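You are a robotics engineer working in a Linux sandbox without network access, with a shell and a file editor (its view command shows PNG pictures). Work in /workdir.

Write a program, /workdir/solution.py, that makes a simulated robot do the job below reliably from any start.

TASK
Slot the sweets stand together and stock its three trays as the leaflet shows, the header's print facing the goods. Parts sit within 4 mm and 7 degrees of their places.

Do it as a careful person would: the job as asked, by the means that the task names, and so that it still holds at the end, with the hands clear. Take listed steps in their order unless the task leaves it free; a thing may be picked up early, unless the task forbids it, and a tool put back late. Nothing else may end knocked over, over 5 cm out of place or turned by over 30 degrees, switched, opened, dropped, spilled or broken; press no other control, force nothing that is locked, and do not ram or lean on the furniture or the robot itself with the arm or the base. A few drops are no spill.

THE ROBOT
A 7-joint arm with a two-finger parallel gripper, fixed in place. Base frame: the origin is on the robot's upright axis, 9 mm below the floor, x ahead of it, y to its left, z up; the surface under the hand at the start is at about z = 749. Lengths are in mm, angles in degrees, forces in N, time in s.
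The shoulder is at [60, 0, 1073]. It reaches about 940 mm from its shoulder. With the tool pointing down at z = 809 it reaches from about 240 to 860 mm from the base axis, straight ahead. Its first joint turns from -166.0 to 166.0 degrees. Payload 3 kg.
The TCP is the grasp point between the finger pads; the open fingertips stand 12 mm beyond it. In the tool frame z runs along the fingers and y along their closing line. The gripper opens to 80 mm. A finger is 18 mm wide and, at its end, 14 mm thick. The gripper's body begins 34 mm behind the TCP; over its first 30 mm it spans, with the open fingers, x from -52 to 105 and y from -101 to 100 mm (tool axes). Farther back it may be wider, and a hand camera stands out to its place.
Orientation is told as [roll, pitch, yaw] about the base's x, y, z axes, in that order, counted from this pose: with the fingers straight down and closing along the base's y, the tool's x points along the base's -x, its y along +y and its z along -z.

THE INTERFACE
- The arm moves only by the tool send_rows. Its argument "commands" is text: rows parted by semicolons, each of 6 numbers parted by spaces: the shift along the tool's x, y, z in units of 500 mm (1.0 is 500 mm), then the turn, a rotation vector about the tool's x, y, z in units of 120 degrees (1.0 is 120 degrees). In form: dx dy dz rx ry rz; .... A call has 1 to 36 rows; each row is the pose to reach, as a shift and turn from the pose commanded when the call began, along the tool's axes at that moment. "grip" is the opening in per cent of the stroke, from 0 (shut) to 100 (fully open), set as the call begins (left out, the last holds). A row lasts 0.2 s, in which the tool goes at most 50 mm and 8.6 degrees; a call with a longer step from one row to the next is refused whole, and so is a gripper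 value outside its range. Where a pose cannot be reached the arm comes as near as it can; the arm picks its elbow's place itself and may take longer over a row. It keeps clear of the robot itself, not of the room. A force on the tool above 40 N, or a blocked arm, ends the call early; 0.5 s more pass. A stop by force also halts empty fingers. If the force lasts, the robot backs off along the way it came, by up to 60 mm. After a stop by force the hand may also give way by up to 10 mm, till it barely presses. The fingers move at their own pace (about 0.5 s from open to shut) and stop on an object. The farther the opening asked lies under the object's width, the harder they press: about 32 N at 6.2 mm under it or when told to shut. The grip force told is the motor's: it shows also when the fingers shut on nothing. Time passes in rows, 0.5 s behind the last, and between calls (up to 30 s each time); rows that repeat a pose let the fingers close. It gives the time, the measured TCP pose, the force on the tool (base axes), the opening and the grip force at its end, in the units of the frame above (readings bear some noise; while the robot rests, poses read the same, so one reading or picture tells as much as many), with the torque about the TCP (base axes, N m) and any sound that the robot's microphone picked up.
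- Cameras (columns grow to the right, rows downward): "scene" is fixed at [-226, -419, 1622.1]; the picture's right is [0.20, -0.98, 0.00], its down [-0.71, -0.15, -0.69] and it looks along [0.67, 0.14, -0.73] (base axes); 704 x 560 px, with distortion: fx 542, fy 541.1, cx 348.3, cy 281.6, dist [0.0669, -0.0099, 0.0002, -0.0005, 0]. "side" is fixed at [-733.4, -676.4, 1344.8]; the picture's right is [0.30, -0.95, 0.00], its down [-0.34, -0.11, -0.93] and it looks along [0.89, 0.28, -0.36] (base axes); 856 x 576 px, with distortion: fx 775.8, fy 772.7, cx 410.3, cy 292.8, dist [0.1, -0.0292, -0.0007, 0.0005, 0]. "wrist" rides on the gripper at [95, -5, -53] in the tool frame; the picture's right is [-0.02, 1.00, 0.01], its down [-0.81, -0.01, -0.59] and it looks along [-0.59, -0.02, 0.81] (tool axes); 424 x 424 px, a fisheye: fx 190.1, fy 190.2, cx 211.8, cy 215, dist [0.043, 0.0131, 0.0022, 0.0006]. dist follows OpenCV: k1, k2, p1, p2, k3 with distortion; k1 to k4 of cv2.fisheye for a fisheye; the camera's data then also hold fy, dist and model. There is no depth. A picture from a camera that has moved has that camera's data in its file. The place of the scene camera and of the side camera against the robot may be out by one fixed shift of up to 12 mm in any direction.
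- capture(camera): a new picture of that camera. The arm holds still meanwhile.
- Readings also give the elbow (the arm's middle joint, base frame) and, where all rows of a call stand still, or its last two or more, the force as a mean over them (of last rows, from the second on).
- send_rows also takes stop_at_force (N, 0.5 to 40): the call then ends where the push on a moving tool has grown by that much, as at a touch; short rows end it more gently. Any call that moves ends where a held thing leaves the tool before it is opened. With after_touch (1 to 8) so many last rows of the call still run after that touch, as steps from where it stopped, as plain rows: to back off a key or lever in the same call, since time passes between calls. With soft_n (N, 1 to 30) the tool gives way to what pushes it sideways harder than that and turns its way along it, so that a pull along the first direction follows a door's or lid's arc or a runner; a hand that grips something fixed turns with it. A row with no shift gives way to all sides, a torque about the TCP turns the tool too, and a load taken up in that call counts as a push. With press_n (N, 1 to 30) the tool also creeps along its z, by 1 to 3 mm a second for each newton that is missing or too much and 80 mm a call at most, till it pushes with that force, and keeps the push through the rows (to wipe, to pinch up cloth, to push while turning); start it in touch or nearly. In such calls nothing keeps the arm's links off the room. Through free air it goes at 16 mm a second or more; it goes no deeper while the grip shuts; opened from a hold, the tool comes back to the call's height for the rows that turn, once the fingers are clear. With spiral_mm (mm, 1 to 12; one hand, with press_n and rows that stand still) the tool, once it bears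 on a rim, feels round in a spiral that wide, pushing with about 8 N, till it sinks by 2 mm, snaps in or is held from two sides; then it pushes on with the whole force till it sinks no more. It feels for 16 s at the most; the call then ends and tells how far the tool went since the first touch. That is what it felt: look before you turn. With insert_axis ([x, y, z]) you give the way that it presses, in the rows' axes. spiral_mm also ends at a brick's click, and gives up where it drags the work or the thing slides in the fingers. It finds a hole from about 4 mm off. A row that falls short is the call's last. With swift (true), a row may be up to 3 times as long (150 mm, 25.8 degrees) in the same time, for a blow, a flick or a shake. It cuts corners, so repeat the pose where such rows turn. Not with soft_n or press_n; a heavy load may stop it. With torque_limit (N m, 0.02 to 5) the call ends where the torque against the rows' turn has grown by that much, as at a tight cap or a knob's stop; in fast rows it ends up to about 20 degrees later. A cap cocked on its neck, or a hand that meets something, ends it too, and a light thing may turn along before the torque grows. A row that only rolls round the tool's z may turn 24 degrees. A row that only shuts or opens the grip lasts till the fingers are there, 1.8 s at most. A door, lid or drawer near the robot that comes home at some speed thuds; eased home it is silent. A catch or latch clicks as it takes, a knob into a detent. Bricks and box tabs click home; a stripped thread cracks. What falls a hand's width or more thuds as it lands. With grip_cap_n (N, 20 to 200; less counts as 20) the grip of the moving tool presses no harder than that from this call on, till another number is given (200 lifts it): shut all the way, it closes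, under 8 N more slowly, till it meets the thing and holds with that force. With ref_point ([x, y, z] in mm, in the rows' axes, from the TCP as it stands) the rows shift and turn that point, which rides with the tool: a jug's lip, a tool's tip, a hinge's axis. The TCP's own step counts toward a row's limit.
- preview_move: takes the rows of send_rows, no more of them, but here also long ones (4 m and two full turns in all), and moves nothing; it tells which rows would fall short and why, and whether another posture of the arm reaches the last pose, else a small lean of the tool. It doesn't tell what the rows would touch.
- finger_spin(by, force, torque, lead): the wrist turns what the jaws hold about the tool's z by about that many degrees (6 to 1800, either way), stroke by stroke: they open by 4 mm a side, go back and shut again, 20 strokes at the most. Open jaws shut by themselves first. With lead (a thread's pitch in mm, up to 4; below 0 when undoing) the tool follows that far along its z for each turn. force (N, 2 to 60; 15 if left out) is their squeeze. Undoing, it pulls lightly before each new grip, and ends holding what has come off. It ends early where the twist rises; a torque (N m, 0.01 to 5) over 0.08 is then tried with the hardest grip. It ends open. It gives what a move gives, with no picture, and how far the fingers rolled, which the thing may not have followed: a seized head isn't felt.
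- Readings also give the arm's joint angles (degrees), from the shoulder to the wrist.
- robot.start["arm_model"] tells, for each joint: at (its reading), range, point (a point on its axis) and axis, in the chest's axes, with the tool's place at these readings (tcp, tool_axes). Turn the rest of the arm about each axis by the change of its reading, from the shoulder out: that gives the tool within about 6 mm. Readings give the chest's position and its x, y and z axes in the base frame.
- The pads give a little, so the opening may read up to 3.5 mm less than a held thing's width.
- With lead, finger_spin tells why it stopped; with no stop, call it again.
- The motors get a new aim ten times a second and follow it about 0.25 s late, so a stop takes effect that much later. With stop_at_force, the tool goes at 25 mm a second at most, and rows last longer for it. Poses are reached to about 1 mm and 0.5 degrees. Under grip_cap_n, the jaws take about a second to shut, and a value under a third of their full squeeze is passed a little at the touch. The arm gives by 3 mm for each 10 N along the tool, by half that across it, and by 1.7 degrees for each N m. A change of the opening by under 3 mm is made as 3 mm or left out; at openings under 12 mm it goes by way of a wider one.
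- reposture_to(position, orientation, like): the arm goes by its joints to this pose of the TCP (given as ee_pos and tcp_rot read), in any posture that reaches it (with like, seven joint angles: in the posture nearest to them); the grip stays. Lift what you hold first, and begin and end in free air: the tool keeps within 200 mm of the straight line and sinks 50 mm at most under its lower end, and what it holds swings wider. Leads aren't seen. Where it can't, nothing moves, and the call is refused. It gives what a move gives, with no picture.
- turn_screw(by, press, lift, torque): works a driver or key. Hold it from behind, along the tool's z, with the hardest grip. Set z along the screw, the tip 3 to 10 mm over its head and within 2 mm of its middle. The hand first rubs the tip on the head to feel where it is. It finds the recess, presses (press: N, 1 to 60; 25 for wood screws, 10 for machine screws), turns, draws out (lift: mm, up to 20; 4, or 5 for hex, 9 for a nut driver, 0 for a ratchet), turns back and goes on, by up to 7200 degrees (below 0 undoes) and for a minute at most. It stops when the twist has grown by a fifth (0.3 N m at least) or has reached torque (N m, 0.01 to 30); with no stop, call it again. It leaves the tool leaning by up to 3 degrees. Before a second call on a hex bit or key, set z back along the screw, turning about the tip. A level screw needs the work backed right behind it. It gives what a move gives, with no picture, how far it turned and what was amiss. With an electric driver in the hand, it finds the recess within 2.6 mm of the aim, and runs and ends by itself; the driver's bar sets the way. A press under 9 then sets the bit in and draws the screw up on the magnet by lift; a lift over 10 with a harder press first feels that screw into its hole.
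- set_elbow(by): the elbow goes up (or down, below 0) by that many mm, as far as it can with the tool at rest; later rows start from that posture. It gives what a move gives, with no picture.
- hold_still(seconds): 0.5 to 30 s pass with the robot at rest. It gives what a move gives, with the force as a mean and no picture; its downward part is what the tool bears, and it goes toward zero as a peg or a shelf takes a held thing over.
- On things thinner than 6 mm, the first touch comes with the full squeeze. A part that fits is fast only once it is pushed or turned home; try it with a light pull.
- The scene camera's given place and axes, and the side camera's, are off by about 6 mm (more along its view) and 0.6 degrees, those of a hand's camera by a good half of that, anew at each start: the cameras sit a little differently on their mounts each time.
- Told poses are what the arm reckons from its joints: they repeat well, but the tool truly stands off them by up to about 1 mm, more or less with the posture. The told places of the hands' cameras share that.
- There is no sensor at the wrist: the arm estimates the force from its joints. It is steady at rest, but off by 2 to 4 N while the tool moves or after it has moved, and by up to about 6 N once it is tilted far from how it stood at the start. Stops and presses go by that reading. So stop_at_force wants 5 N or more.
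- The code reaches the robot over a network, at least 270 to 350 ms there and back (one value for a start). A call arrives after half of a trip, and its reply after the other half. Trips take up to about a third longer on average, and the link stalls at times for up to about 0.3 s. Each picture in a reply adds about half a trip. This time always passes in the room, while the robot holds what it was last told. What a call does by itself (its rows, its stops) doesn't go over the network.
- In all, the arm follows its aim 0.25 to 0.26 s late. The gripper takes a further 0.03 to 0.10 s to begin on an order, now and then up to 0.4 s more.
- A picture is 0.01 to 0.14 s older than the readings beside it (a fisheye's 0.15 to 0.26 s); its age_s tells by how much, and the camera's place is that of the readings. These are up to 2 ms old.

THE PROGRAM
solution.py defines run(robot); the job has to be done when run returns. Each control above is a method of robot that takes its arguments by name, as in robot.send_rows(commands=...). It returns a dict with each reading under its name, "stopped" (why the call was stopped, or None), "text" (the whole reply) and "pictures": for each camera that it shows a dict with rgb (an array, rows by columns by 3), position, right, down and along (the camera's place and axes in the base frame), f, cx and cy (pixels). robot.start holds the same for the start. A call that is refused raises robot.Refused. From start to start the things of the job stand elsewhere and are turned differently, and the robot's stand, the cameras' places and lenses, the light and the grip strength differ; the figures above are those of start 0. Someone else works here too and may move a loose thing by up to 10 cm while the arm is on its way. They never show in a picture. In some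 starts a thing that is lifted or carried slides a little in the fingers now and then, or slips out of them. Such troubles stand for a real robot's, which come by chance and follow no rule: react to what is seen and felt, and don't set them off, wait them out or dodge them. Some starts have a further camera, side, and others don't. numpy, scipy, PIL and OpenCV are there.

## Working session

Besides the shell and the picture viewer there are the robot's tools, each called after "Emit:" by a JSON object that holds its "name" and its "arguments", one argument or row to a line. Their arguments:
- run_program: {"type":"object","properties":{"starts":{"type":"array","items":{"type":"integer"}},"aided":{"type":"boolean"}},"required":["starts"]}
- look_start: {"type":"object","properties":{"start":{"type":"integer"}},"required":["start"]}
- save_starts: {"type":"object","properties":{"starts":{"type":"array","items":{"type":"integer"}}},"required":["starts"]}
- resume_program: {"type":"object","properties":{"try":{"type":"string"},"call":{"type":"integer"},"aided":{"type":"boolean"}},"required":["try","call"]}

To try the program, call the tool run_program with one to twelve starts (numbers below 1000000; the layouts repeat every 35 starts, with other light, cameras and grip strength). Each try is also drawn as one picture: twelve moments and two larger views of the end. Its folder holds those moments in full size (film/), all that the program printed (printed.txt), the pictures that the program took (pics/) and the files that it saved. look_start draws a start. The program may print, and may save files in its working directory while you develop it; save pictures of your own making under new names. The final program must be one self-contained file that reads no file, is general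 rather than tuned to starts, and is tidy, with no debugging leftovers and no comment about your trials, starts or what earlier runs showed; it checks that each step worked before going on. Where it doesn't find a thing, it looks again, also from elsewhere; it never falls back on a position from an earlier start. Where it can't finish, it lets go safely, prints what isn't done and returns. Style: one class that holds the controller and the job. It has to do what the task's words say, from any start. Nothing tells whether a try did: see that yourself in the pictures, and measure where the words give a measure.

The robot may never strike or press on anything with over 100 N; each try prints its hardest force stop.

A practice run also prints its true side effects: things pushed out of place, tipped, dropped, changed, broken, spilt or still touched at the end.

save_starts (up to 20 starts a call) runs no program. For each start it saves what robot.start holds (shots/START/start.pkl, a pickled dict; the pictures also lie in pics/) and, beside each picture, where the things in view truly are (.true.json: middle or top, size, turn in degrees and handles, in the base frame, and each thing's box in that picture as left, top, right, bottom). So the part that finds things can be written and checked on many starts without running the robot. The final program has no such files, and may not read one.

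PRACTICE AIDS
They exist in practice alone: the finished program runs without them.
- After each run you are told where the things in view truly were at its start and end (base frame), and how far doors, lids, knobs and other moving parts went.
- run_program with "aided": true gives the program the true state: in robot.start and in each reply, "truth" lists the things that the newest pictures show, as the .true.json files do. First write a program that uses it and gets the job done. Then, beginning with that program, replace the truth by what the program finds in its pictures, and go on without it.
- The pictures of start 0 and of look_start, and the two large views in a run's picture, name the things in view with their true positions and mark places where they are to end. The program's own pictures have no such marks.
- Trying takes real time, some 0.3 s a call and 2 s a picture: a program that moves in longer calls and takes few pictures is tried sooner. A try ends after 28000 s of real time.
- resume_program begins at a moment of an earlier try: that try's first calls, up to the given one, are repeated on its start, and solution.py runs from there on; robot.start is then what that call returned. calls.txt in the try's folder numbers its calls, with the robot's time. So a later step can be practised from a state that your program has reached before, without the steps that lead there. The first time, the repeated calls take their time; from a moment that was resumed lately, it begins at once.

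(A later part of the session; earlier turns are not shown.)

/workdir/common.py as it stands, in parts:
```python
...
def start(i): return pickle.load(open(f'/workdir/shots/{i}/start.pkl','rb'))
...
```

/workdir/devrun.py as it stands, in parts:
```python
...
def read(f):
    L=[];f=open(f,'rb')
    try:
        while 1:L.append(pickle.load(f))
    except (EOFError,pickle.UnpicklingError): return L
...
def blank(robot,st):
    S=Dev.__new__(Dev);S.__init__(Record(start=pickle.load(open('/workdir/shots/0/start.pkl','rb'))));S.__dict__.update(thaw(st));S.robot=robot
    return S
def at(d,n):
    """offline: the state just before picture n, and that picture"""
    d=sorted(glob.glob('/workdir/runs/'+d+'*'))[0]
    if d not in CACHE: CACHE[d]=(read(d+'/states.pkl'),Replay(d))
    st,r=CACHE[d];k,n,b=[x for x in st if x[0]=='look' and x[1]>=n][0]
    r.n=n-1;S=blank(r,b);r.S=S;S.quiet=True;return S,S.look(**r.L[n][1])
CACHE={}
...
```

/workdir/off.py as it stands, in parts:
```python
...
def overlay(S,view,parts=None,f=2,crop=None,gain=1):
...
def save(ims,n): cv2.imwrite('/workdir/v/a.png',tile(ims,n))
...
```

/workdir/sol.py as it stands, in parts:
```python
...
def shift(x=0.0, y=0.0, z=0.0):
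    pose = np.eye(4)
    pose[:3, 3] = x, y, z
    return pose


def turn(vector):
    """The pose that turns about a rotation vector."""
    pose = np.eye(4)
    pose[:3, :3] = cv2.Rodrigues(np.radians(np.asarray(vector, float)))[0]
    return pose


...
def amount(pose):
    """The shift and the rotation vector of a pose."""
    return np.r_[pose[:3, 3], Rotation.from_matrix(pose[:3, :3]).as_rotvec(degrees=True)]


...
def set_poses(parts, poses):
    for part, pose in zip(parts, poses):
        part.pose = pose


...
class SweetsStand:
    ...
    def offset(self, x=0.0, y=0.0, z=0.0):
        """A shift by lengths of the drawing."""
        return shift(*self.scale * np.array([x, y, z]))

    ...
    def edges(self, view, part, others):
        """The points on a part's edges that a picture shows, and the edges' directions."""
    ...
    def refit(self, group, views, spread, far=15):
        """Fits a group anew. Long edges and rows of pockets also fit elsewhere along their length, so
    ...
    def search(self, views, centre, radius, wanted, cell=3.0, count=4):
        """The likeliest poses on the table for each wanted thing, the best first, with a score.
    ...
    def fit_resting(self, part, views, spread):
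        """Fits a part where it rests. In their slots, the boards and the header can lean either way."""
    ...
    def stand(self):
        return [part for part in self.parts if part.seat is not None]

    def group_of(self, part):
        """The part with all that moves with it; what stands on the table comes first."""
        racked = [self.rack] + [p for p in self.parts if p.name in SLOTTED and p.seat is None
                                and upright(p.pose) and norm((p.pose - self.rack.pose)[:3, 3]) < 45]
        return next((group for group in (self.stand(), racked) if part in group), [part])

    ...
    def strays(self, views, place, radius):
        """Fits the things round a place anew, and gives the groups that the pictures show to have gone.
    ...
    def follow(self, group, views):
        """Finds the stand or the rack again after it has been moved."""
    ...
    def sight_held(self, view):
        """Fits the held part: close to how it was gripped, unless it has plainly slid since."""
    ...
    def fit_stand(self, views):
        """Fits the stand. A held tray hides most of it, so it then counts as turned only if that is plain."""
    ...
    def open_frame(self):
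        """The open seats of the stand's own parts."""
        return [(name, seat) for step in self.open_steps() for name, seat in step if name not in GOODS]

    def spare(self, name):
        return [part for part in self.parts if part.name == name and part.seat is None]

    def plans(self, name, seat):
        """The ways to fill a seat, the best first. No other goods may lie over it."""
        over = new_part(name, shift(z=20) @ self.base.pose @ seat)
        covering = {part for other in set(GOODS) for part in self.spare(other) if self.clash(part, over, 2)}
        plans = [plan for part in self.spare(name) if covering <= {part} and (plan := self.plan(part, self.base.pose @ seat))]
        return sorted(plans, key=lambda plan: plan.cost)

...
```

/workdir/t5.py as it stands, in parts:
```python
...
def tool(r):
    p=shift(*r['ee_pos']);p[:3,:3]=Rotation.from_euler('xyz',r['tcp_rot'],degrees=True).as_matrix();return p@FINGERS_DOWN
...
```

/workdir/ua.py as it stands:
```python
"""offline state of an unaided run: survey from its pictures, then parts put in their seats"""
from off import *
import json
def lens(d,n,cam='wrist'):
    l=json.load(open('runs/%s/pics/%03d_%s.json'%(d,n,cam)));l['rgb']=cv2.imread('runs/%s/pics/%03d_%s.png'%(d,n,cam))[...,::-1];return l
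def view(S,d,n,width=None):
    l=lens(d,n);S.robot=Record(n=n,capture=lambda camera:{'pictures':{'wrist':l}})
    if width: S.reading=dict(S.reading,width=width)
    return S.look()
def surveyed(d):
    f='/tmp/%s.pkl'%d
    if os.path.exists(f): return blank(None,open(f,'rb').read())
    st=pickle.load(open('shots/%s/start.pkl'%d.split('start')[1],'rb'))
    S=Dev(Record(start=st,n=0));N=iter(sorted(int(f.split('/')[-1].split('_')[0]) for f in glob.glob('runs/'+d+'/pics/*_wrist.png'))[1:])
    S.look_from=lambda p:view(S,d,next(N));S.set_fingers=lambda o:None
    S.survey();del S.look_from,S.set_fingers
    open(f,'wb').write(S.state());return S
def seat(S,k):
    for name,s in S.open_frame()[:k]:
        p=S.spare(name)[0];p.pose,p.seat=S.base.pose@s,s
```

Emit:
{"name": "resume_program", "arguments": {
  "try": "069_start291",
  "call": 233
}}

```text
start 291: the program ran to its end; ended at 658 s after 46 calls; force stops 0; side effects: none; picture: runs/071_start291/film.png
truly, at the start (base frame, mm): side board middle [230.0, 793.0, 825.0], turned 46.0 degrees; side board middle [254.0, 818.0, 825.0], turned 46.0 degrees; white stand tray middle [34.0, 590.0, 742.0], turned -36.0 degrees; mint gum pack middle [532.0, 618.0, 761.0], turned 63.0 degrees; mint gum pack middle [811.0, 217.0, 761.0], turned 122.0 degrees; lemon drop pack middle [562.0, 399.0, 761.0], turned -105.0 degrees; cherry drop pack middle [558.0, 103.0, 761.0], turned 170.0 degrees; cherry drop pack middle [337.0, 370.0, 761.0], turned -89.0 degrees; black stand tray middle [141.0, 733.0, 742.0], turned -28.0 degrees; hazelnut tube middle [630.0, 240.0, 769.0], turned 87.0 degrees; peanut tube middle [724.0, 390.0, 769.0], turned -139.0 degrees; raisin tube middle [684.0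, 126.0, 769.0], turned 166.0 degrees; peanut tube middle [765.0, 323.0, 769.0], turned -140.0 degrees; hazelnut tube middle [653.0, 73.0, 769.0], turned -85.0 degrees; brown stand tray middle [49.0, 688.0, 742.0], turned 147.0 degrees; rose delight pack middle [535.0, 273.0, 768.0], turned -144.0 degrees
truly, at the end (base frame, mm): side board middle [499.0, 453.0, 824.0], turned -42.0 degrees; side board middle [320.0, 612.0, 824.0], turned -42.0 degrees; white stand tray middle [365.0, 486.0, 772.0], turned -42.0 degrees; mint gum pack middle [488.0, 173.0, 761.0], turned 90.0 degrees; mint gum pack middle [811.0, 217.0, 761.0], turned 122.0 degrees; lemon drop pack middle [562.0, 399.0, 761.0], turned -105.0 degrees; cherry drop pack middle [558.0, 103.0, 761.0], turned 170.0 degrees; cherry drop pack middle [337.0, 370.0, 761.0], turned -89.0 degrees; black stand tray middle [400.0, 523.0, 801.0], turned -41.0 degrees; hazelnut tube middle [630.0, 240.0, 769.0], turned 87.0 degrees; peanut tube middle [724.0, 390.0, 769.0], turned -139.0 degrees; raisin tube middle [684.0, 126.0, 769.0], turned 166.0 degrees; peanut tube middle [765.0, 323.0, 769.0], turned -140.0 degrees; hazelnut tube middle [653.0, 73.0, 769.0], turned -85.0 degrees; brown stand tray middle [435.0, 561.0, 831.0], turned 138.0 degrees; rose delight pack middle [535.0, 273.0, 768.0], turned -144.0 degrees
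[-0.7, 0.2, 1.5] 3.8 42.2
   SLID 2 [0.0, 0.1, -0.9, 0.2, 0.8, 0.1]
   plan header cost 28.3 open 18/10 rise 0.0 [0.0, 29.5, 89.6, 0.0, 0.0, 90.0] [718.0, 59.0, -96.0, -0.0, -1.0, 79.0]
   width 3.8 3.9 42.2
   SLID 9 [0.2, -0.0, -2.2, 0.1, -1.5, -0.1]
   gate [122  25] [0. 0.] True [ 0.  -1.2 -4.5] 5.6
  !14 [-2.7, -1.7, 4.5] ['stopped in row 3: F']
   gate [-122   25] [0. 0.] False [ 0.8 -0.3  1.9] stop
   gate [-122   25] [0.  1.2] False [1.  1.4 1.4] 16.7
   gate [-122   25] [ 0.  -1.2] False [ 0.4 -0.7  0.8] 18.4
   gate [-122   25] [0.7 0. ] False [ 1.3 -0.5  0.4] 17.2
   gate [-122   25] [-0.7  0. ] False [ 0.1  0.4 -0.1] 16.9
the header does not go in
believed [-0.32  0.42 21.91 -1.21 -0.13 -0.3 ] [-0.7, 0.8, 2.7]
[-0.5, -0.3, 1.7]
HEADER 0.8888544678647071 [ -0.04 -10.25  25.43   0.01  -0.1   -0.1 ]
side board -120.10446025747753 [-0.35  0.12  0.01  1.34 -0.   -0.07]
side board 120.10446025747753 [-0.13  0.03  0.01  1.19  0.   -0.01]
```

```bash
cd /workdir
cat > t62.py <<'E'
from ua import *
d='069_start291';S=surveyed(d);S.quiet=True;seat(S,5)
V=[view(S,d,n,60) for n in (242,245)];S.fit_stand(V)
H=S.spare('header')[0];name,st=S.open_frame()[0]
v=view(S,d,249,22);S.follow(S.group_of(S.rack),V+[v]);S.refit([H],V+[v],HANDLING[HEADER].rest),S.fit_resting(H,[v],HANDLING[HEADER].rest)
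ims=[overlay(S,v,[H],f=3,crop=(160,0,264,424))]
plan=S.plans(name,st)[0];plan.seat=st
v=view(S,d,257,4);S.held,S.grip,S.task=H,inv(plan.hold),plan;H.pose=S.tool@S.grip
for n in (257,260,262):
    v=view(S,d,n,4);S.sight_held(v);S.fit_stand([v]);p=H.pose;print(n,amount(inv(S.base.pose@st)@H.pose).round(1),S.fit([[H]],[v],(.01,)*6,(2,2)))
    if n!=260: ims.append(overlay(S,v,[H],f=3,crop=(160,0,264,424)))
    R=[]
    for y in (-10,-5,0,5,10):
      for z in (0,5,10):
        H.pose=p@shift(0,y,z);q=S.fit([[H]],[v],(.3,4,4,4,.1,.1),NEAR,S.tool@turn(amount(inv(S.tool)@p)[3:]))[0];R.append((q,H.pose))
    for q,P in sorted(R,key=lambda o:-o[0])[:4]: print('    ',round(q,2),amount(inv(S.base.pose@st)@P).round(1),amount(inv(S.tool@inv(plan.hold))@P).round(1),(inv(P)@S.tool)[:3,3].round(1))
    H.pose=max(R,key=lambda o:o[0])[1]
    if n!=260: ims.append(overlay(S,v,[H],f=3,crop=(160,0,264,424)))
    H.pose=p
save(ims,5)
E
python3 t62.py
```

```text
   SLID 257 [2.3, 0.3, 10.7, 0.1, -0.7, 0.0]
257 [-7.5 -1.6 63.3 -2.1  0.3  0.2] [0.82793081]
     0.86 [-7.6 -4.2 62.6 -2.4  0.3  0.2] [ -0.1  -3.5 -10.6  -0.9   0.1  -0.1] [ -0.3  90.6 101.6]
     0.86 [-7.6 -4.9 62.4 -2.4  0.3  0.2] [ -0.1  -4.2 -10.8  -1.    0.1  -0.1] [ -0.2  91.1 101.9]
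     0.84 [-7.6 -2.  63.2 -2.2  0.3  0.2] [ -0.1  -1.4 -10.   -0.7   0.2  -0.1] [ -0.3  88.8 100.6]
     0.83 [-7.6 -1.  63.4 -2.1  0.4  0.2] [-0.1 -0.5 -9.7 -0.6  0.2 -0.1] [ -0.3  88.  100.2]
260 [-0.5 -1.  47.9 -1.8  0.4 -0.3] [0.91399663]
     0.88 [-0.6 -0.9 48.1 -1.9  0.4 -0.4] [-0.3 -1.  -9.6 -0.8  0.2 -0.1] [ -0.3  88.3 100.3]
     0.88 [-0.6 -0.9 48.1 -1.8  0.4 -0.4] [-0.3 -1.1 -9.6 -0.7  0.2 -0.1] [ -0.3  88.4 100.4]
     0.88 [-0.6 -0.9 48.2 -1.9  0.4 -0.4] [-0.3 -1.  -9.5 -0.8  0.2 -0.1] [ -0.3  88.3 100.3]
     0.88 [-0.6 -0.9 48.2 -1.9  0.4 -0.4] [-0.3 -1.  -9.6 -0.8  0.2 -0.1] [ -0.3  88.3 100.3]
262 [ 0.5  1.2 43.6 -2.2 -0.2  0.2] [0.84865752]
     0.82 [ 0.4  1.2 43.5 -2.1 -0.2  0.1] [ -0.2  -0.8 -10.2  -0.5   0.2  -0.1] [ -0.3  88.5 100.6]
     0.82 [ 0.4  1.1 43.4 -2.1 -0.2  0.1] [ -0.2  -0.9 -10.3  -0.5   0.2  -0.1] [ -0.3  88.6 100.7]
     0.81 [ 0.4  1.1 43.4 -2.1 -0.2  0.1] [ -0.2  -0.9 -10.3  -0.5   0.2  -0.1] [ -0.3  88.6 100.6]
     0.81 [ 0.4  1.1 43.4 -2.1 -0.2  0.1] [ -0.2  -0.8 -10.2  -0.5   0.2  -0.1] [ -0.3  88.5 100.6]
```

View /workdir/v/a.png

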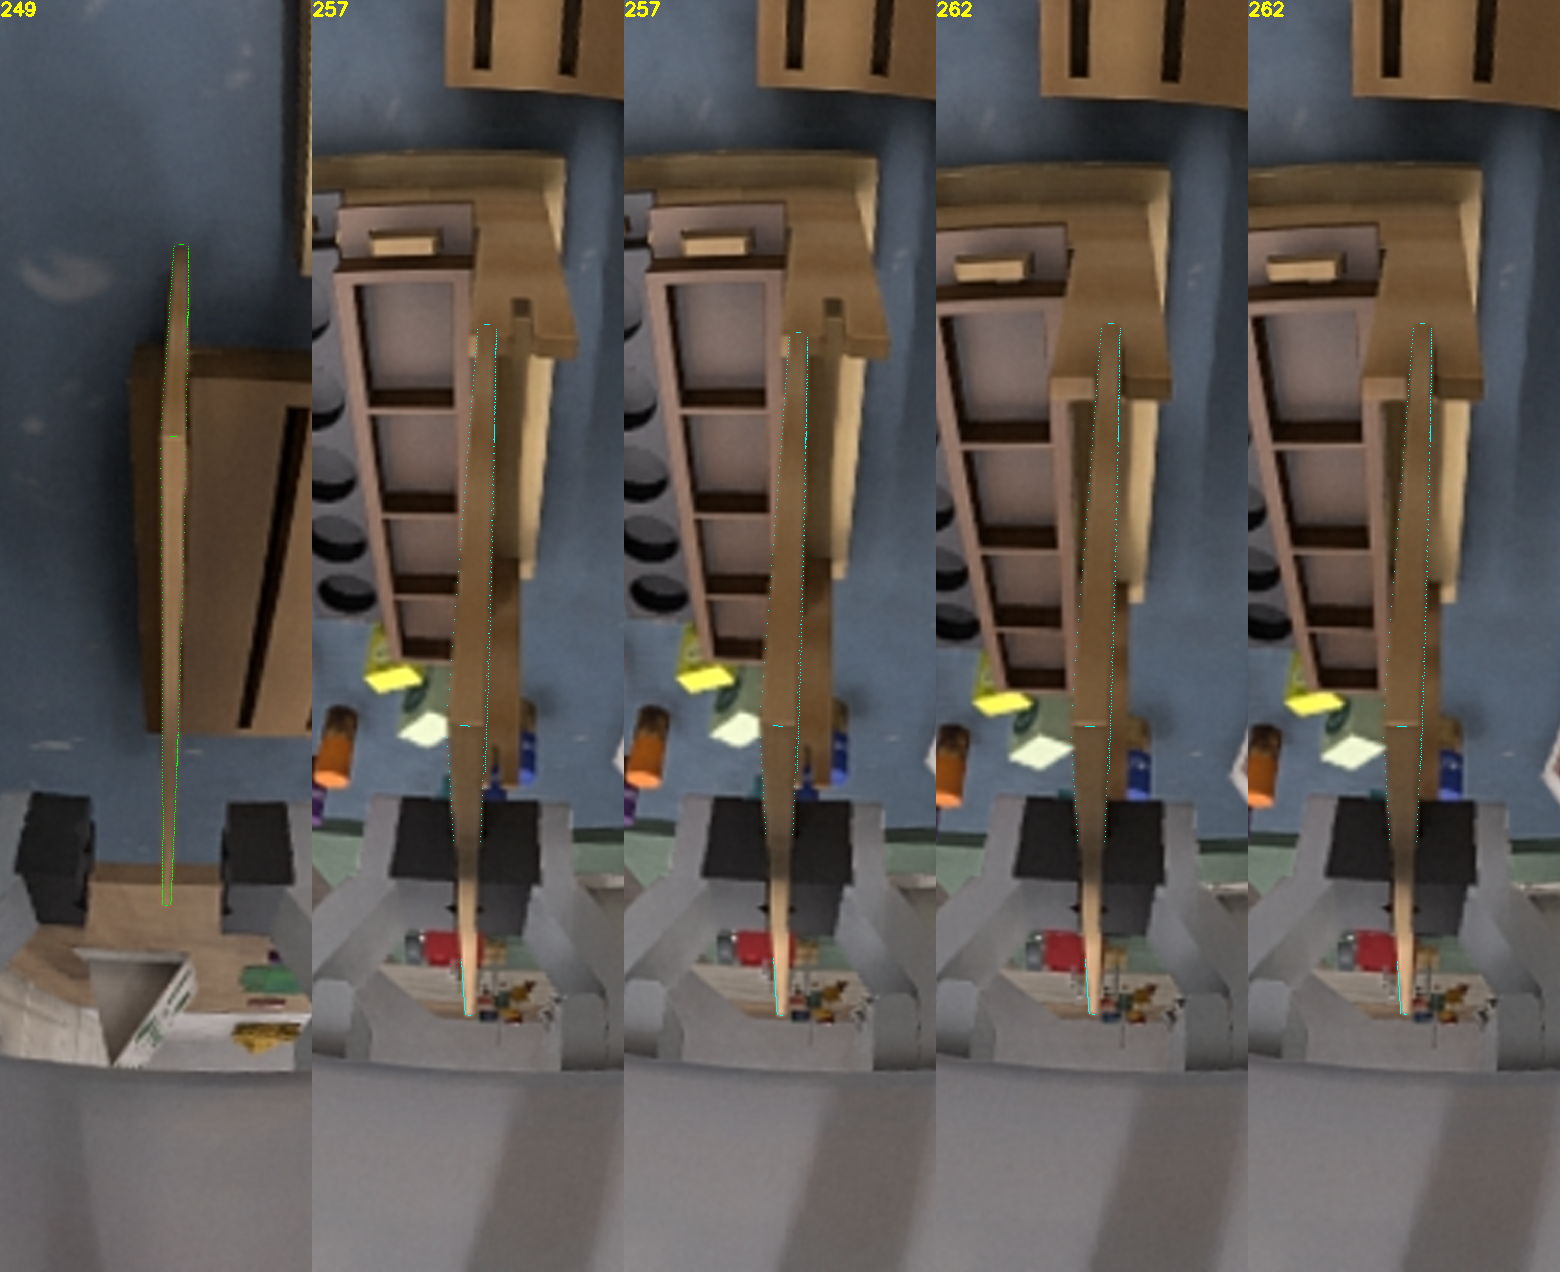

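```bash
cd /workdir && cat > t63.py <<'E'
from ua import *
d='069_start287';S=surveyed(d);S.quiet=True;seat(S,5)
V=[view(S,d,n,60) for n in (225,228)];S.fit_stand(V)
H=S.spare('header')[0];p0=H.pose;print('in rack',amount(inv(S.rack.pose)@p0).round(1))
v=view(S,d,232,22);V=[view(S,d,n,22) for n in (237,240,243)]
r0=S.rack.pose
for W in ([v],V,V+[v]):
    print(len(W),'rack',S.fit([[S.rack]],W,ON_TABLE,NEAR).round(2),amount(inv(r0)@S.rack.pose).round(1));S.rack.pose=r0
    for y in (-10,-5,0,5):
        H.pose=p0@shift(y=y);print('  ',y,round(S.fit_resting(H,W,HANDLING[HEADER].rest),2),amount(inv(p0)@H.pose).round(1))
H.pose=p0
for k in range(2):
    g=H.pose@S.offset(0,-30,91)
    print([x[0].name for x in S.strays([v],H.pose[:3,3],160)],amount(inv(p0)@H.pose).round(1),S.fit_resting(H,[v],HANDLING[HEADER].rest),amount(inv(p0)@H.pose).round(1),(H.pose@S.offset(0,-30,91)-g)[:3,3].round(1))
    print([x[0].name for x in S.strays(V,H.pose[:3,3],250)],amount(inv(p0)@H.pose).round(1))
    for part in S.group_of(S.rack): print('   ',S.refit([part], V, ON_TABLE if part is S.rack else HANDLING[part.shape].rest))
    print(amount(inv(p0)@H.pose).round(1),amount(inv(r0)@S.rack.pose).round(1))
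# the hanging stand
S=blank(None,open('s287.pkl','rb').read());H=S.spare('header')[0];b0=S.base.pose
v=view(S,d,374,4);st=S.stand();P=[p.pose for p in st];h0=H.pose
for z in (0,25,50,60,70,80):
    set_poses(st,[shift(z=z)@p for p in P]);H.pose=shift(z=72)@h0
    print(z,S.fit([st],[v],(4,4,10,5,5,2),WIDE,S.tool).round(2),amount(inv(b0)@S.base.pose).round(1))
E
python3 t63.py; grep -n -B12 -A12 "stand has moved" runs/063_start256/out.txt | cut -c1-170 | head -70
```

```text
in rack [ 33.8   0.3   4.7   0.    0.  179.9]
1 rack [0.93] [-0.2  0.8  0.   0.   0.  -0.1]
   -10 0.9 [ 0.5 -8.5 -0.   0.   0.1 -0.1]
   -5 0.99 [ 2.7 -7.9  0.  -0.  -1.2 -0.1]
   0 0.99 [ 2.7 -6.8  0.  -0.  -1.2 -0.1]
   5 0.99 [ 2.7 -2.   0.  -0.  -1.2 -0.1]
3 rack [0.94] [-0.1  0.6  0.   0.   0.  -0.1]
   -10 0.82 [ 0.4 -1.4  0.   0.   0.2 -0. ]
   -5 0.9 [ 0.5 -0.3 -0.   0.   0.1 -0. ]
   0 0.9 [ 0.5 -0.3  0.   0.   0.1 -0. ]
   5 0.9 [ 0.5 -0.2 -0.   0.   0.1 -0. ]
4 rack [0.94] [-0.1  0.7  0.   0.   0.  -0.1]
   -10 0.78 [ 0.7 -4.2 -0.   0.   0.  -0.1]
   -5 0.87 [ 0.6 -0.4 -0.   0.   0.1 -0. ]
   0 0.87 [ 0.6 -0.3 -0.   0.   0.1 -0. ]
   5 0.87 [ 0.6 -0.3 -0.   0.   0.1 -0. ]
[] [ 0.4 -0.8  0.   0.   0.  -0.1] 0.9913129932611096 [ 2.7 -7.2  0.  -0.  -1.2 -0.1] [-0.7  7.2 -0. ]
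[] [ 2.6 -6.9  0.  -0.  -1.2 -0.1]
    0.9446875395058829
    0.9017811815203911
[ 1.2 -0.3 -0.  -0.  -0.3 -0. ] [-0.1  0.6  0.   0.   0.  -0.1]
[] [ 1.2 -0.6 -0.  -0.  -0.3 -0.1] 0.991261074808791 [ 2.7 -7.1 -0.  -0.  -1.2 -0.1] [ 0.1  6.8 -0. ]
[] [ 2.7 -6.8 -0.  -0.  -1.2 -0. ]
    0.9445535662405892
    0.9004639231333273
[ 1.2 -0.3 -0.  -0.  -0.3 -0. ] [-0.1  0.6  0.   0.   0.  -0.1]
0 [0.38] [ -4.4   4.9 -23.8   2.7   0.   -0.6]
25 [0.3] [ 7.8 11.4 20.   3.4 -3.9 -0.3]
50 [0.24] [ 5.6 -4.5 54.6 -6.2 -4.3  3.6]
60 [0.23] [ 6.7 -1.1 56.8 -4.4 -4.7  3.2]
70 [0.21] [ 9.5 -3.3 70.7 -5.5 -5.4  2.9]
80 [0.2] [ 5.2 -4.6 89.9 -1.9 -2.   2.3]
16-   gate [0 0] [0. 0.] True [ 0.5  0.4 -4. ] 7.9
17-   off [ 1.   0.4  4.8  0.3 -0.5 -0. ] [-3.8, -3.1, 15.4]
18-   SLID 88 [-0.1, -0.0, -0.4, 0.0, -3.0, -0.1]
19-   ends [ 9.9 -0.6]
20-   press [ 563.   46. -285.   -0.    0.    3.] [0.5 0.9 1.4] [-2.3, 0.4, 11.0]
21-   sits side board [0.75 0.87] [0.9 0.1 5.3] [ 1.6 -3.6]
22-Setback: the side board does not sit right
23-FOUND True []
24-== side board @111 t=284 cpu=67
25-   plan side board cost 11.8 open 18/10 rise 0.0 [75.9, 0.0, 169.5, 0.0, 0.0, 0.0] [699.0, 46.0, -158.0, 2.0, -4.0, 3.0]
26-   width 5.9 5.9 20.8
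27-   SLID 121 [0.0, 0.3, -2.2, 0.1, -6.2, -0.0]
28:Setback: the stand has moved
29-GONE [('base', [405.0, 536.0])] 131
30-FOUND True []
31-   SLID 134 [0.8, 0.1, -5.5, 0.1, -11.6, -0.0]
32-  !135 [0.8, 0.8, 1.0] ['out of reach, approached as far as the arm can: row 2 (row 2: the arm is stretched; short by 5.0 mm and 5.0 degrees)']
33-  !136 [1.9, 1.6, 0.0] ['out of reach, approached as far as the arm can: row 1 (row 1: the arm is stretched; short by 4.0 mm and 1.0 degrees)']
34-  !137 [2.5, 3.2, 2.0] ['out of reach, approached as far as the arm can: row 1 (row 1: the arm is stretched; short by 4.0 mm and 1.0 degrees)']
35-Setback: something is in the place of the side board
36-  !139 [-0.5, 1.8, -0.9] ['stopped in row 5: the held thing left the tool']
37-Setback: the side board slipped out
38-  !140 [0.2, 2.3, -2.2] ['out of reach, approached as far as the arm can: row 7 (row 7: the arm is stretched; short by 5.0 mm and 0.0 degrees)']
39-GONE [('base', [440.0, 576.0])] 149
40-GONE [('base', [440.0, 576.0])] 167
```

```bash
cd /workdir && cat > t64.py <<'E'
from off import *
import re
for d in sorted(glob.glob('runs/057_*')+glob.glob('runs/06[237]_*')):
    T=open(d+'/out.txt').read();m=re.search(r'== header @(\d+)',T)
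    if not m: continue
    n=int(m[1]);d=d[5:];S,v=at(d,n);H=S.spare('header')[0]
    a=amount(inv(S.rack.pose)@H.pose);p0=H.pose;S.strays([v],H.pose[:3,3],160);p1=H.pose
    q=S.fit_resting(H,[v],HANDLING[HEADER].rest);e=amount(inv(p1)@H.pose)
    P,W=S.edges(v,H,S.parts);ends=(abs(W@H.pose[:3,0])>.9).sum()
    g=''.join(x[0] for x in re.findall(r'gate.*(True|False)',T[m.start():].split('\n== ')[0]))
    print(d,'in rack %.1f %.1f'%(a[0]-35*S.scale,a[1]),'strays',amount(inv(p0)@p1)[:2].round(1),'rest',e[[0,1,4]].round(1),'q %.2f ends %d'%(q,ends),(inv(H.pose)@S.tool)[1,[3,0]].round(),g)
    CACHE.clear()
E
python3 t64.py
```

```text
057_start220 in rack 1.0 1.6 strays [ 0. -1.] rest [ 0.  -1.4 -0. ] q 0.76 ends 64 [396.   0.] TTTT
057_start221 in rack 0.9 0.2 strays [-0.5 -0.2] rest [ 0.  -0.  -0.3] q 0.82 ends 64 [365.   0.] TTTT
057_start222 in rack 0.9 0.1 strays [-0.7  0.5] rest [0. 0. 0.] q 0.00 ends 0 [147.  -0.] TTTT
057_start223 in rack 0.5 0.1 strays [0.4 0. ] rest [-0.  -1.8 -0.9] q 0.86 ends 48 [342.   1.] TTTT
057_start224 in rack 1.3 0.1 strays [-0.2  0.1] rest [0.  0.2 0.4] q 0.84 ends 64 [332.  -0.] TTTT
057_start225 in rack 0.6 -0.3 strays [-0.2  0.6] rest [ 0.  -0.2  0.3] q 0.89 ends 48 [390.   0.] TTTFT
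057_start226 in rack 0.5 -0.3 strays [1.4 0.5] rest [-0.  -0.5 -2.1] q 0.88 ends 64 [246.  -0.] TTTT
057_start227 in rack 1.5 -0.5 strays [ 0. -0.] rest [ 0.1 -0.   1.5] q 0.93 ends 48 [348.  -0.] TTTT
057_start228 in rack 1.2 -0.1 strays [0. 0.] rest [0. 0. 0.] q 0.00 ends 0 [191.  -0.] TTTT
057_start229 in rack 1.1 -1.4 strays [0.8 0.2] rest [ 0.1 -1.  -0.5] q 0.84 ends 64 [459.   0.] TTTT
062_start240 in rack 0.7 0.3 strays [-0.4 -0.9] rest [-0.  -0.1 -0.3] q 0.84 ends 48 [326.  -1.] TTTT
062_start241 in rack 0.5 0.5 strays [-0.8 -0.6] rest [0.1 0.1 0.2] q 0.82 ends 64 [-378.   -0.] TTTT
062_start242 in rack 1.2 1.4 strays [-0.1 -0.1] rest [0.  0.7 0.3] q 0.90 ends 64 [443.   0.] TTFFTT
062_start243 in rack 1.1 0.1 strays [ 0. -0.] rest [ 0. -0. -0.] q 0.00 ends 0 [242.  -0.] TTTFT
062_start244 in rack 0.9 0.6 strays [0.3 0.6] rest [ 0.  -0.3 -1.2] q 0.85 ends 80 [290.  -0.] TTFFFFFTTT
062_start245 in rack 0.2 -10.1 strays [1.5 1.3] rest [ 0.1  1.1 -0.7] q 0.76 ends 16 [314.   1.] TTTT
062_start246 in rack 0.5 -0.3 strays [ 0.6 -0. ] rest [-0.  -0.  -1.4] q 0.88 ends 48 [129.  -1.] TTTT
062_start247 in rack 0.3 0.2 strays [0.2 0.2] rest [ 0.  -0.1  0.1] q 0.82 ends 47 [273.   0.] TTTFT
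062_start248 in rack 0.8 0.1 strays [-0.4  0.4] rest [0.1 0.  0. ] q 0.94 ends 48 [198.   0.] TTTTT
062_start249 in rack 0.8 0.0 strays [-0.  0.] rest [-0.  -0.4  0.2] q 0.68 ends 48 [439.  -1.] TTTT
062_start250 in rack 1.2 -0.3 strays [-0.1  0.3] rest [ 0.  -0.3  0.2] q 0.83 ends 64 [383.   0.] TTTT
062_start251 in rack -0.4 0.4 strays [0.4 0.2] rest [-0.   0.1  0.3] q 0.93 ends 16 [128.  -0.] TTTTT
063_start252 in rack -0.5 -0.0 strays [-0.3  0.2] rest [-0.  -0.7 -0.2] q 0.86 ends 16 [389.   0.] TTTT
063_start253 in rack 0.2 0.7 strays [-0.5 -1. ] rest [-0.   0.9  2.1] q 0.82 ends 48 [229.  -1.] TTTT
063_start255 in rack 0.8 0.6 strays [ 0.5 -0.1] rest [-0.  -0.5 -0. ] q 0.75 ends 64 [397.   0.] TTTT
063_start258 in rack 2.6 0.3 strays [ 0.8 -0.4] rest [ 0.1 -1.2  1.3] q 0.80 ends 48 [338.   1.] TTTT
063_start259 in rack 0.9 -0.1 strays [-0.   0.1] rest [ 0.1  0.  -1. ] q 0.76 ends 64 [345.  -0.] TTTT
063_start260 in rack 0.6 0.0 strays [0.2 1.1] rest [0.  0.1 0.2] q 0.81 ends 64 [387.   0.] TTTT
063_start262 in rack 0.6 -0.2 strays [-0.2 -0.7] rest [-0.1 -0.7 -0.5] q 0.88 ends 80 [348.  -0.] TTTT
063_start263 in rack 1.2 -1.2 strays [ 0. -0.] rest [ 0. -0. -0.] q 0.00 ends 0 [189.  -0.] TTTT
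067_start254 in rack 1.3 0.1 strays [0. 0.] rest [ 0.  0. -0.] q 0.87 ends 48 [354.  -0.] TTTT
067_start256 in rack 1.2 0.1 strays [ 0.1 -0.3] rest [0.1 0.  0.2] q 0.91 ends 64 [367.   0.] TTTT
067_start257 in rack 0.1 0.3 strays [0.2 0.4] rest [-0.  -0.  -0.2] q 0.81 ends 48 [145.  -0.] TTTT
067_start261 in rack 0.8 0.1 strays [ 0.2 -0.3] rest [-0.2  0.1  0.1] q 0.86 ends 64 [254.  -0.] TTTT
067_start264 in rack 0.5 -0.0 strays [-0.2 -2.6] rest [ 0.  -2.3 -2.3] q 0.71 ends 48 [463.   0.] TTTTTT
067_start265 in rack 0.8 0.1 strays [0.7 0.1] rest [0.1 0.4 0.2] q 0.90 ends 64 [386.   0.] TTTT
067_start266 in rack 0.7 -0.1 strays [ 0.2 -0. ] rest [ 0.  -1.6 -0.4] q 0.89 ends 32 [224.  -0.] TTTFTT
067_start267 in rack 0.7 0.2 strays [0.5 0.1] rest [-0.1  0.2  0.4] q 0.93 ends 80 [275.   0.] TTTT
067_start268 in rack 1.5 -0.2 strays [-0.9  0.4] rest [0.  0.1 0.5] q 0.95 ends 64 [341.   0.] TTTTT
067_start269 in rack 1.1 -0.7 strays [-0.1 -0.1] rest [ 0.2 -0.2  0.4] q 0.91 ends 48 [141.   0.] FTTTT
067_start270 in rack 0.3 0.1 strays [-0.5  0.3] rest [ 0.   0.1 -0.3] q 0.77 ends 54 [384.   0.] TTTT
067_start271 in rack 1.4 0.1 strays [-0.3 -0.3] rest [0. 0. 0.] q 0.00 ends 0 [182.  -0.] TTTTT
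```

```bash
cd /workdir && sed -i 's/S,v=at(d,n)/S,v=at(d,n+1)/' t64.py && python3 t64.py
```

```text
057_start220 in rack 1.0 1.6 strays [-1.2 -0.3] rest [0.7 0.5 1.7] q 0.89 ends 48 [56.  1.] TTTT
057_start221 in rack 0.9 0.2 strays [-1.5  0.7] rest [ 3.3  0.2 -2.1] q 0.99 ends 16 [88. -1.] TTTT
057_start222 in rack 0.9 0.1 strays [-0.5  0.2] rest [0.7 0.8 0.2] q 0.98 ends 16 [-28.   1.] TTTT
057_start223 in rack 0.5 0.1 strays [ 0.8 -0.2] rest [ 0.  -0.9  0.3] q 0.99 ends 16 [-27.   1.] TTTT
057_start224 in rack 1.3 0.1 strays [-0.4  0.4] rest [0.  1.2 0.8] q 0.93 ends 16 [28. -1.] TTTT
057_start225 in rack 0.6 -0.3 strays [-0.9  0.5] rest [ 0.3 -0.2  0.1] q 0.98 ends 48 [55.  1.] TTTFT
057_start226 in rack 0.5 -0.3 strays [0.6 1.2] rest [ 0.1  0.4 -0.2] q 0.93 ends 16 [26. -1.] TTTT
057_start227 in rack 1.5 -0.5 strays [-0.8  0.3] rest [ 0.6 -0.6  1.4] q 0.89 ends 16 [57. -1.] TTTT
057_start228 in rack 1.2 -0.1 strays [-0.7 -0.1] rest [ 0.  -0.4  0.8] q 0.99 ends 16 [-28.   1.] TTTT
057_start229 in rack 1.1 -1.4 strays [-0.3  1.6] rest [ 0.3 -1.9  0.3] q 0.86 ends 32 [29.  1.] TTTT
062_start240 in rack 0.7 0.3 strays [-0.1  0. ] rest [0.1 1.  0.3] q 0.89 ends 16 [58. -1.] TTTT
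062_start241 in rack 0.5 0.5 strays [ 0.1 -0.8] rest [-0.1  0.  -0.1] q 0.88 ends 48 [-59.  -1.] TTTT
062_start242 in rack 1.2 1.4 strays [-0.2 -0.3] rest [0.6 0.5 0.4] q 0.93 ends 48 [59.  1.] TTFFTT
062_start243 in rack 1.1 0.1 strays [0.5 0.3] rest [-0.4  0.   0.6] q 0.88 ends 32 [29.  1.] TTTFT
062_start244 in rack 0.9 0.6 strays [-1.3  0.1] rest [-0.   0.6  0. ] q 0.98 ends 16 [83. -1.] TTFFFFFTTT
062_start245 in rack 0.2 -10.1 strays [-0.1  1.7] rest [ 0.   1.8 -0.3] q 0.97 ends 16 [54. -1.] TTTT
062_start246 in rack 0.5 -0.3 strays [0.  0.4] rest [ 0.1 -0.4  0. ] q 0.94 ends 16 [-57.   1.] TTTT
062_start247 in rack 0.3 0.2 strays [ 0.2 -0.4] rest [-0.5 -0.2  0.4] q 0.99 ends 16 [-28.   1.] TTTFT
062_start248 in rack 0.8 0.1 strays [-0.  -0.4] rest [ 0.  -0.3  0.1] q 0.99 ends 16 [-29.   1.] TTTTT
062_start249 in rack 0.8 0.0 strays [0.6 0.4] rest [0.7 1.4 0. ] q 0.94 ends 16 [88. -1.] TTTT
062_start250 in rack 1.2 -0.3 strays [-1.   0.3] rest [ 0.6 -0.2  0.4] q 0.95 ends 16 [-29.   1.] TTTT
062_start251 in rack -0.4 0.4 strays [ 0.2 -0.6] rest [-0.  -0.9 -0. ] q 0.99 ends 16 [-27.   1.] TTTTT
063_start252 in rack -0.5 -0.0 strays [ 0.  -0.1] rest [-0.3 -1.1  0. ] q 0.97 ends 16 [-27.   1.] TTTT
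063_start253 in rack 0.2 0.7 strays [ 0.5 -0.2] rest [-0.6 -0.7  2.6] q 0.96 ends 16 [1. 1.] TTTT
063_start255 in rack 0.8 0.6 strays [-0.3 -0.5] rest [ 0.4 -0.  -0.2] q 0.94 ends 48 [56.  1.] TTTT
063_start258 in rack 2.6 0.3 strays [ 0.6 -0.3] rest [-0.  -0.5  1.5] q 0.96 ends 16 [-28.   1.] TTTT
063_start259 in rack 0.9 -0.1 strays [-0.8 -0.1] rest [ 0.  1. -0.] q 0.88 ends 16 [28. -1.] TTTT
063_start260 in rack 0.6 0.0 strays [-0.8  0.6] rest [ 0.3 -0.  -0. ] q 0.94 ends 48 [55.  1.] TTTT
063_start262 in rack 0.6 -0.2 strays [-0.5  0.7] rest [ 0.4  0.6 -0. ] q 0.95 ends 16 [56. -1.] TTTT
063_start263 in rack 1.2 -1.2 strays [-0.1  0.4] rest [-1.2 -2.9  1.1] q 0.95 ends 16 [-25.   1.] TTTT
067_start254 in rack 1.3 0.1 strays [0.5 0.1] rest [0.3 0.8 0. ] q 0.89 ends 16 [89. -1.] TTTT
067_start256 in rack 1.2 0.1 strays [-0.7  0.7] rest [ 0.5 -0.1 -0. ] q 0.96 ends 16 [88. -1.] TTTT
067_start257 in rack 0.1 0.3 strays [ 0.2 -0.1] rest [-0.   0.2  0.1] q 0.97 ends 16 [-28.   1.] TTTT
067_start261 in rack 0.8 0.1 strays [-0.   0.3] rest [-0.3  0.7  0.2] q 0.99 ends 16 [28. -1.] TTTT
067_start264 in rack 0.5 -0.0 strays [-1.4 -1.2] rest [-0.3 -0.4  0.1] q 0.99 ends 32 [2. 1.] TTTTTT
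067_start265 in rack 0.8 0.1 strays [ 0.2 -0. ] rest [ 0.2 -0.9  0.1] q 0.99 ends 16 [1. 1.] TTTT
067_start266 in rack 0.7 -0.1 strays [ 0.3 -0.4] rest [ 1.2 -1.7 -0.5] q 0.99 ends 16 [-27.   1.] TTTFTT
067_start267 in rack 0.7 0.2 strays [ 0.3 -0.1] rest [ 0.3  0.7 -0. ] q 0.99 ends 16 [-29.   1.] TTTT
067_start268 in rack 1.5 -0.2 strays [-1.2  0.3] rest [-0.2 -1.4  1.2] q 0.98 ends 16 [1. 1.] TTTTT
067_start269 in rack 1.1 -0.7 strays [-0.3  0.6] rest [ 0.1 -0.5  0.4] q 0.95 ends 16 [88. -1.] FTTTT
067_start270 in rack 0.3 0.1 strays [-0.3 -0.2] rest [-0.4 -0.2  0.3] q 0.97 ends 16 [-29.   1.] TTTT
067_start271 in rack 1.4 0.1 strays [-0.9 -0.2] rest [ 1.  -0.1  1.4] q 0.83 ends 48 [57.  1.] TTTTT
```

```bash
cd /workdir && cp -r src /tmp/src_069 && sed -n 140,262p src/f_handle.py; grep -n "def recover" -A20 src/f_handle.py; cat ed.py
```

```text
        self.set_fingers(opening)
        self.slide(shift(z=HOVER) @ self.tool, step=8)

    def support(self, model, place):
        """The part of the stand that bears a part at a place on the base."""
        return min((part for part in self.stand() if part.shape is BEARERS[model]),
                   key=lambda part: norm(part.seat[:3, 3] - place))

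    def entries(self, plan):
        """The held part's gates, with the parts that they lead into, and its tipped pose on the
        base. Of a tray, the end away from the camera goes first; of the header, which turns easily
        in the fingers, the end nearer to them."""
        how, seat = HANDLING[plan.part.shape], plan.seat
        lopsided = plan.part.shape is HEADER and abs(plan.hold[1, 3]) > 15
        flip = turn(180 * Z * (plan.hold[1, 3] < 0 if lopsided else plan.hold[1, 0] > 0.5))
        entries = []
        for gate in how.gates:
            point = carried(flip, gate.point) * self.scale
            place = carried(self.offset(z=gate.rim) @ seat @ plan.twin, point)
            support = self.support(plan.part.shape, place)
            entries.append(Record(gate=gate, point=point, support=support, nudges=iter(gate.nudges),
                                  rim=carried(inv(support.seat), place)))
        return entries, seat @ plan.twin @ about(flip, turn(how.tip))

    def gap(self, entry):
        """The way from a gate's point on the held part to its rim."""
        return carried(entry.support.pose, entry.rim) - carried(self.held.pose, entry.point)

    def passed(self, entry):
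        return self.gap(entry)[2] > entry.gate.depth / 2

    def enter(self, entry, tipped):
        """One try to pass a gate. The arm gives where the part meets the rim; it is then lifted again."""
        part, axes = self.held, self.base.pose[:2, :2]
        nudge = next(entry.nudges, None)
        if nudge is None:
            self.thwarted.append(self.base.pose @ self.task.seat @ self.task.twin @ self.task.hold)
            raise Setback(f"the {part.name} does not go in")
        point = carried(inv(self.tool) @ part.pose, entry.point)
        goal = self.tool if tipped is None else self.base.pose @ tipped @ inv(part.pose) @ self.tool
        target = carried(entry.support.pose, entry.rim) + [*axes @ nudge, 2.5]
        above = self.stepped(shift(*target - carried(goal, point)) @ goal, point, (axes / entry.gate.slack).T,
                             0.01 if tipped is None else (0.5, 0.5, 0.3))
        stroke = entry.gate.depth + 2.5
        path = [about(self.base.pose, shift(*way)) @ above for way in [*entry.gate.sway, -stroke * Z]]
        arrived = self.slide(above, above, *path, step=2.1, stop_at_force=2 * entry.gate.depth)
        print("   gate", entry.gate.point[1:], nudge.round(1), self.passed(entry), (-self.gap(entry) @ self.base.pose[:3, :3]).round(1), "stop" if self.reading["stopped"] else self.reading["ft_force"][2])
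        if not self.passed(entry):
            self.slide(shift(z=stroke + 1 if arrived else round(self.gap(entry)[2] + 4)) @ self.tool)

    def thread(self, plan, entries, tipped):
        """Takes the held part through its gates. The header may turn in the fingers where it meets a rim."""
        part = plan.part
        while not all(map(self.passed, entries)):
            self.sight(entries[0].support)
            entry = next((entry for entry in entries if not self.passed(entry)), entries[-1])
            if entry in entries[2:] and norm(amount(self.grip @ plan.hold)[2:]) > 8:
                self.regrip(plan, entries)
            steady = entry in entries[1:][-1:] and norm(amount(inv(self.base.pose @ tipped) @ part.pose)[3]) < 1
            self.enter(entry, None if steady else tipped)
            if entry in entries[3:] and self.passed(entry):
                self.sight_held(self.look())

    def regrip(self, plan, entries):
        """Lets the header sink onto the posts, round which its notches are, and takes it anew."""
        part = plan.part
        sunk = shift(z=min(0, *[self.gap(entry)[2] for entry in entries])) @ part.pose
        if better := self.plan(part, self.base.pose @ plan.seat, sunk):
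            self.release(plan.opening)
            part.pose, plan.hold = sunk, better.hold
            self.travel(shift(z=HOVER) @ sunk @ plan.hold)
            self.grasp(plan)
            self.sight(entries[0].support)

    def insert(self, plan):
        """Takes the held part to its seat, through one gate after the other, and lets go."""
        part, seat = plan.part, plan.seat
        entries, tipped = self.entries(plan)
        rim = entries[0].gate.rim * self.scale + 2.1 * norm(HANDLING[part.shape].tip)

        def over(height):
            return shift(z=height) @ self.base.pose @ tipped @ inv(part.pose) @ self.tool

        ahead = about(self.base.pose, shift(0 if part.name in GOODS else -8))
        points = carried(self.sized(ahead @ self.base.pose @ tipped), skin(part.shape.boxes, 4))
        high = max(rim + 8, self.overlap(self.relief(6, part), points)) + 12
        self.travel(ahead @ over(high))
        self.sight(entries[0].support)
        self.slide(self.stepped(over(high)))
        if not self.feel(over(rim + 4)):
            raise Setback(f"something is in the place of the {part.name}")
        self.thread(plan, entries, tipped)

        level = self.base.pose @ seat @ plan.twin
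        level[:2, 3] = part.pose[:2, 3]
        height = plan.rise + 2 if plan.rise else -1.5 if part.name in GOODS else -3
        for force in (10, 22):
            goal = shift(z=height) @ level @ inv(part.pose) @ self.tool
            if len(entries) == 1:
                goal = shift(z=round((goal - self.tool)[2, 3])) @ self.tool
            if (self.slide(self.stepped(goal, (inv(self.tool) @ part.pose)[:3, 3]), step=2, stop_at_force=force)
                    or (part.pose - level)[2, 3] < plan.rise + 1):
                break
        print("   off", amount(about(inv(self.base.pose @ seat), part.pose @ inv(self.base.pose @ seat @ plan.twin))).round(1), self.reading["ft_force"])
        if (part.pose - level)[2, 3] > max(height + 1.5, 3):
            self.sight_held(self.look())
            ends = carried(self.sized(part.pose), part.shape.size * [[0.5, 0.5, 0], [-0.5, -0.5, 0]])
            low, high = np.sort(ends[:, 2] - level[2, 3]) / (entries[-1].gate.rim * self.scale)
            print("   ends", (ends[:, 2] - level[2, 3]).round(1))
            if low > 0.5 if part.shape is BOARD else high > 0.75:
                raise Setback(f"the {part.name} has caught on the rim")
        self.release(plan.release)
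        part.pose, part.seat = level @ inv(plan.twin), seat
        if part.name in GOODS and self.open_steps():
            self.check_seats([part], [self.look()])
            if part.seat is seat:
                return
            part.pose, part.seat = self.base.pose @ seat, seat
        if part.shape is BOARD:
            self.press_home(part, seat)
        else:
            self.inspect()
        self.straighten()
529:    def recover(self):
530-        """Finds things again after a setback, and puts down what the hand still holds. A tray is
531-        put down first, as it is in the camera's way."""
532-        place, part = self.tool[:3, 3], self.held
533-        self.slide(shift(z=25) @ self.tool, step=4)
534-        if self.holds_tray():
535-            self.put_back()
536-        self.take_stock(place)
537-        if self.held and self.task.seat is None:
538-            self.set_down(self.task)
539-        elif part and part.name in SLOTTED:
540-            self.insert(self.task)
541-        elif part:
542-            self.put_back()
543-            self.inspect()
544-            self.straighten()
545-
546-    def put_back(self):
547-        """Puts what the hand holds back where it was. Trays and goods that did not stand on the
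548-        table go to a free spot."""
549-        if self.held:
def edit(p,*pairs):
    """(old,new) or ((from,upto),new)"""
    p='/workdir/'+p;s=open(p).read()
    for a,b in pairs:
        if isinstance(a,tuple):
            i=s.index(a[0]);j=s.index(a[1],i) if a[1] else len(s);s=s[:i]+b+s[j:]
        else:
            assert a in s,(p,a);s=s.replace(a,b)
    open(p,'w').write(s)
```

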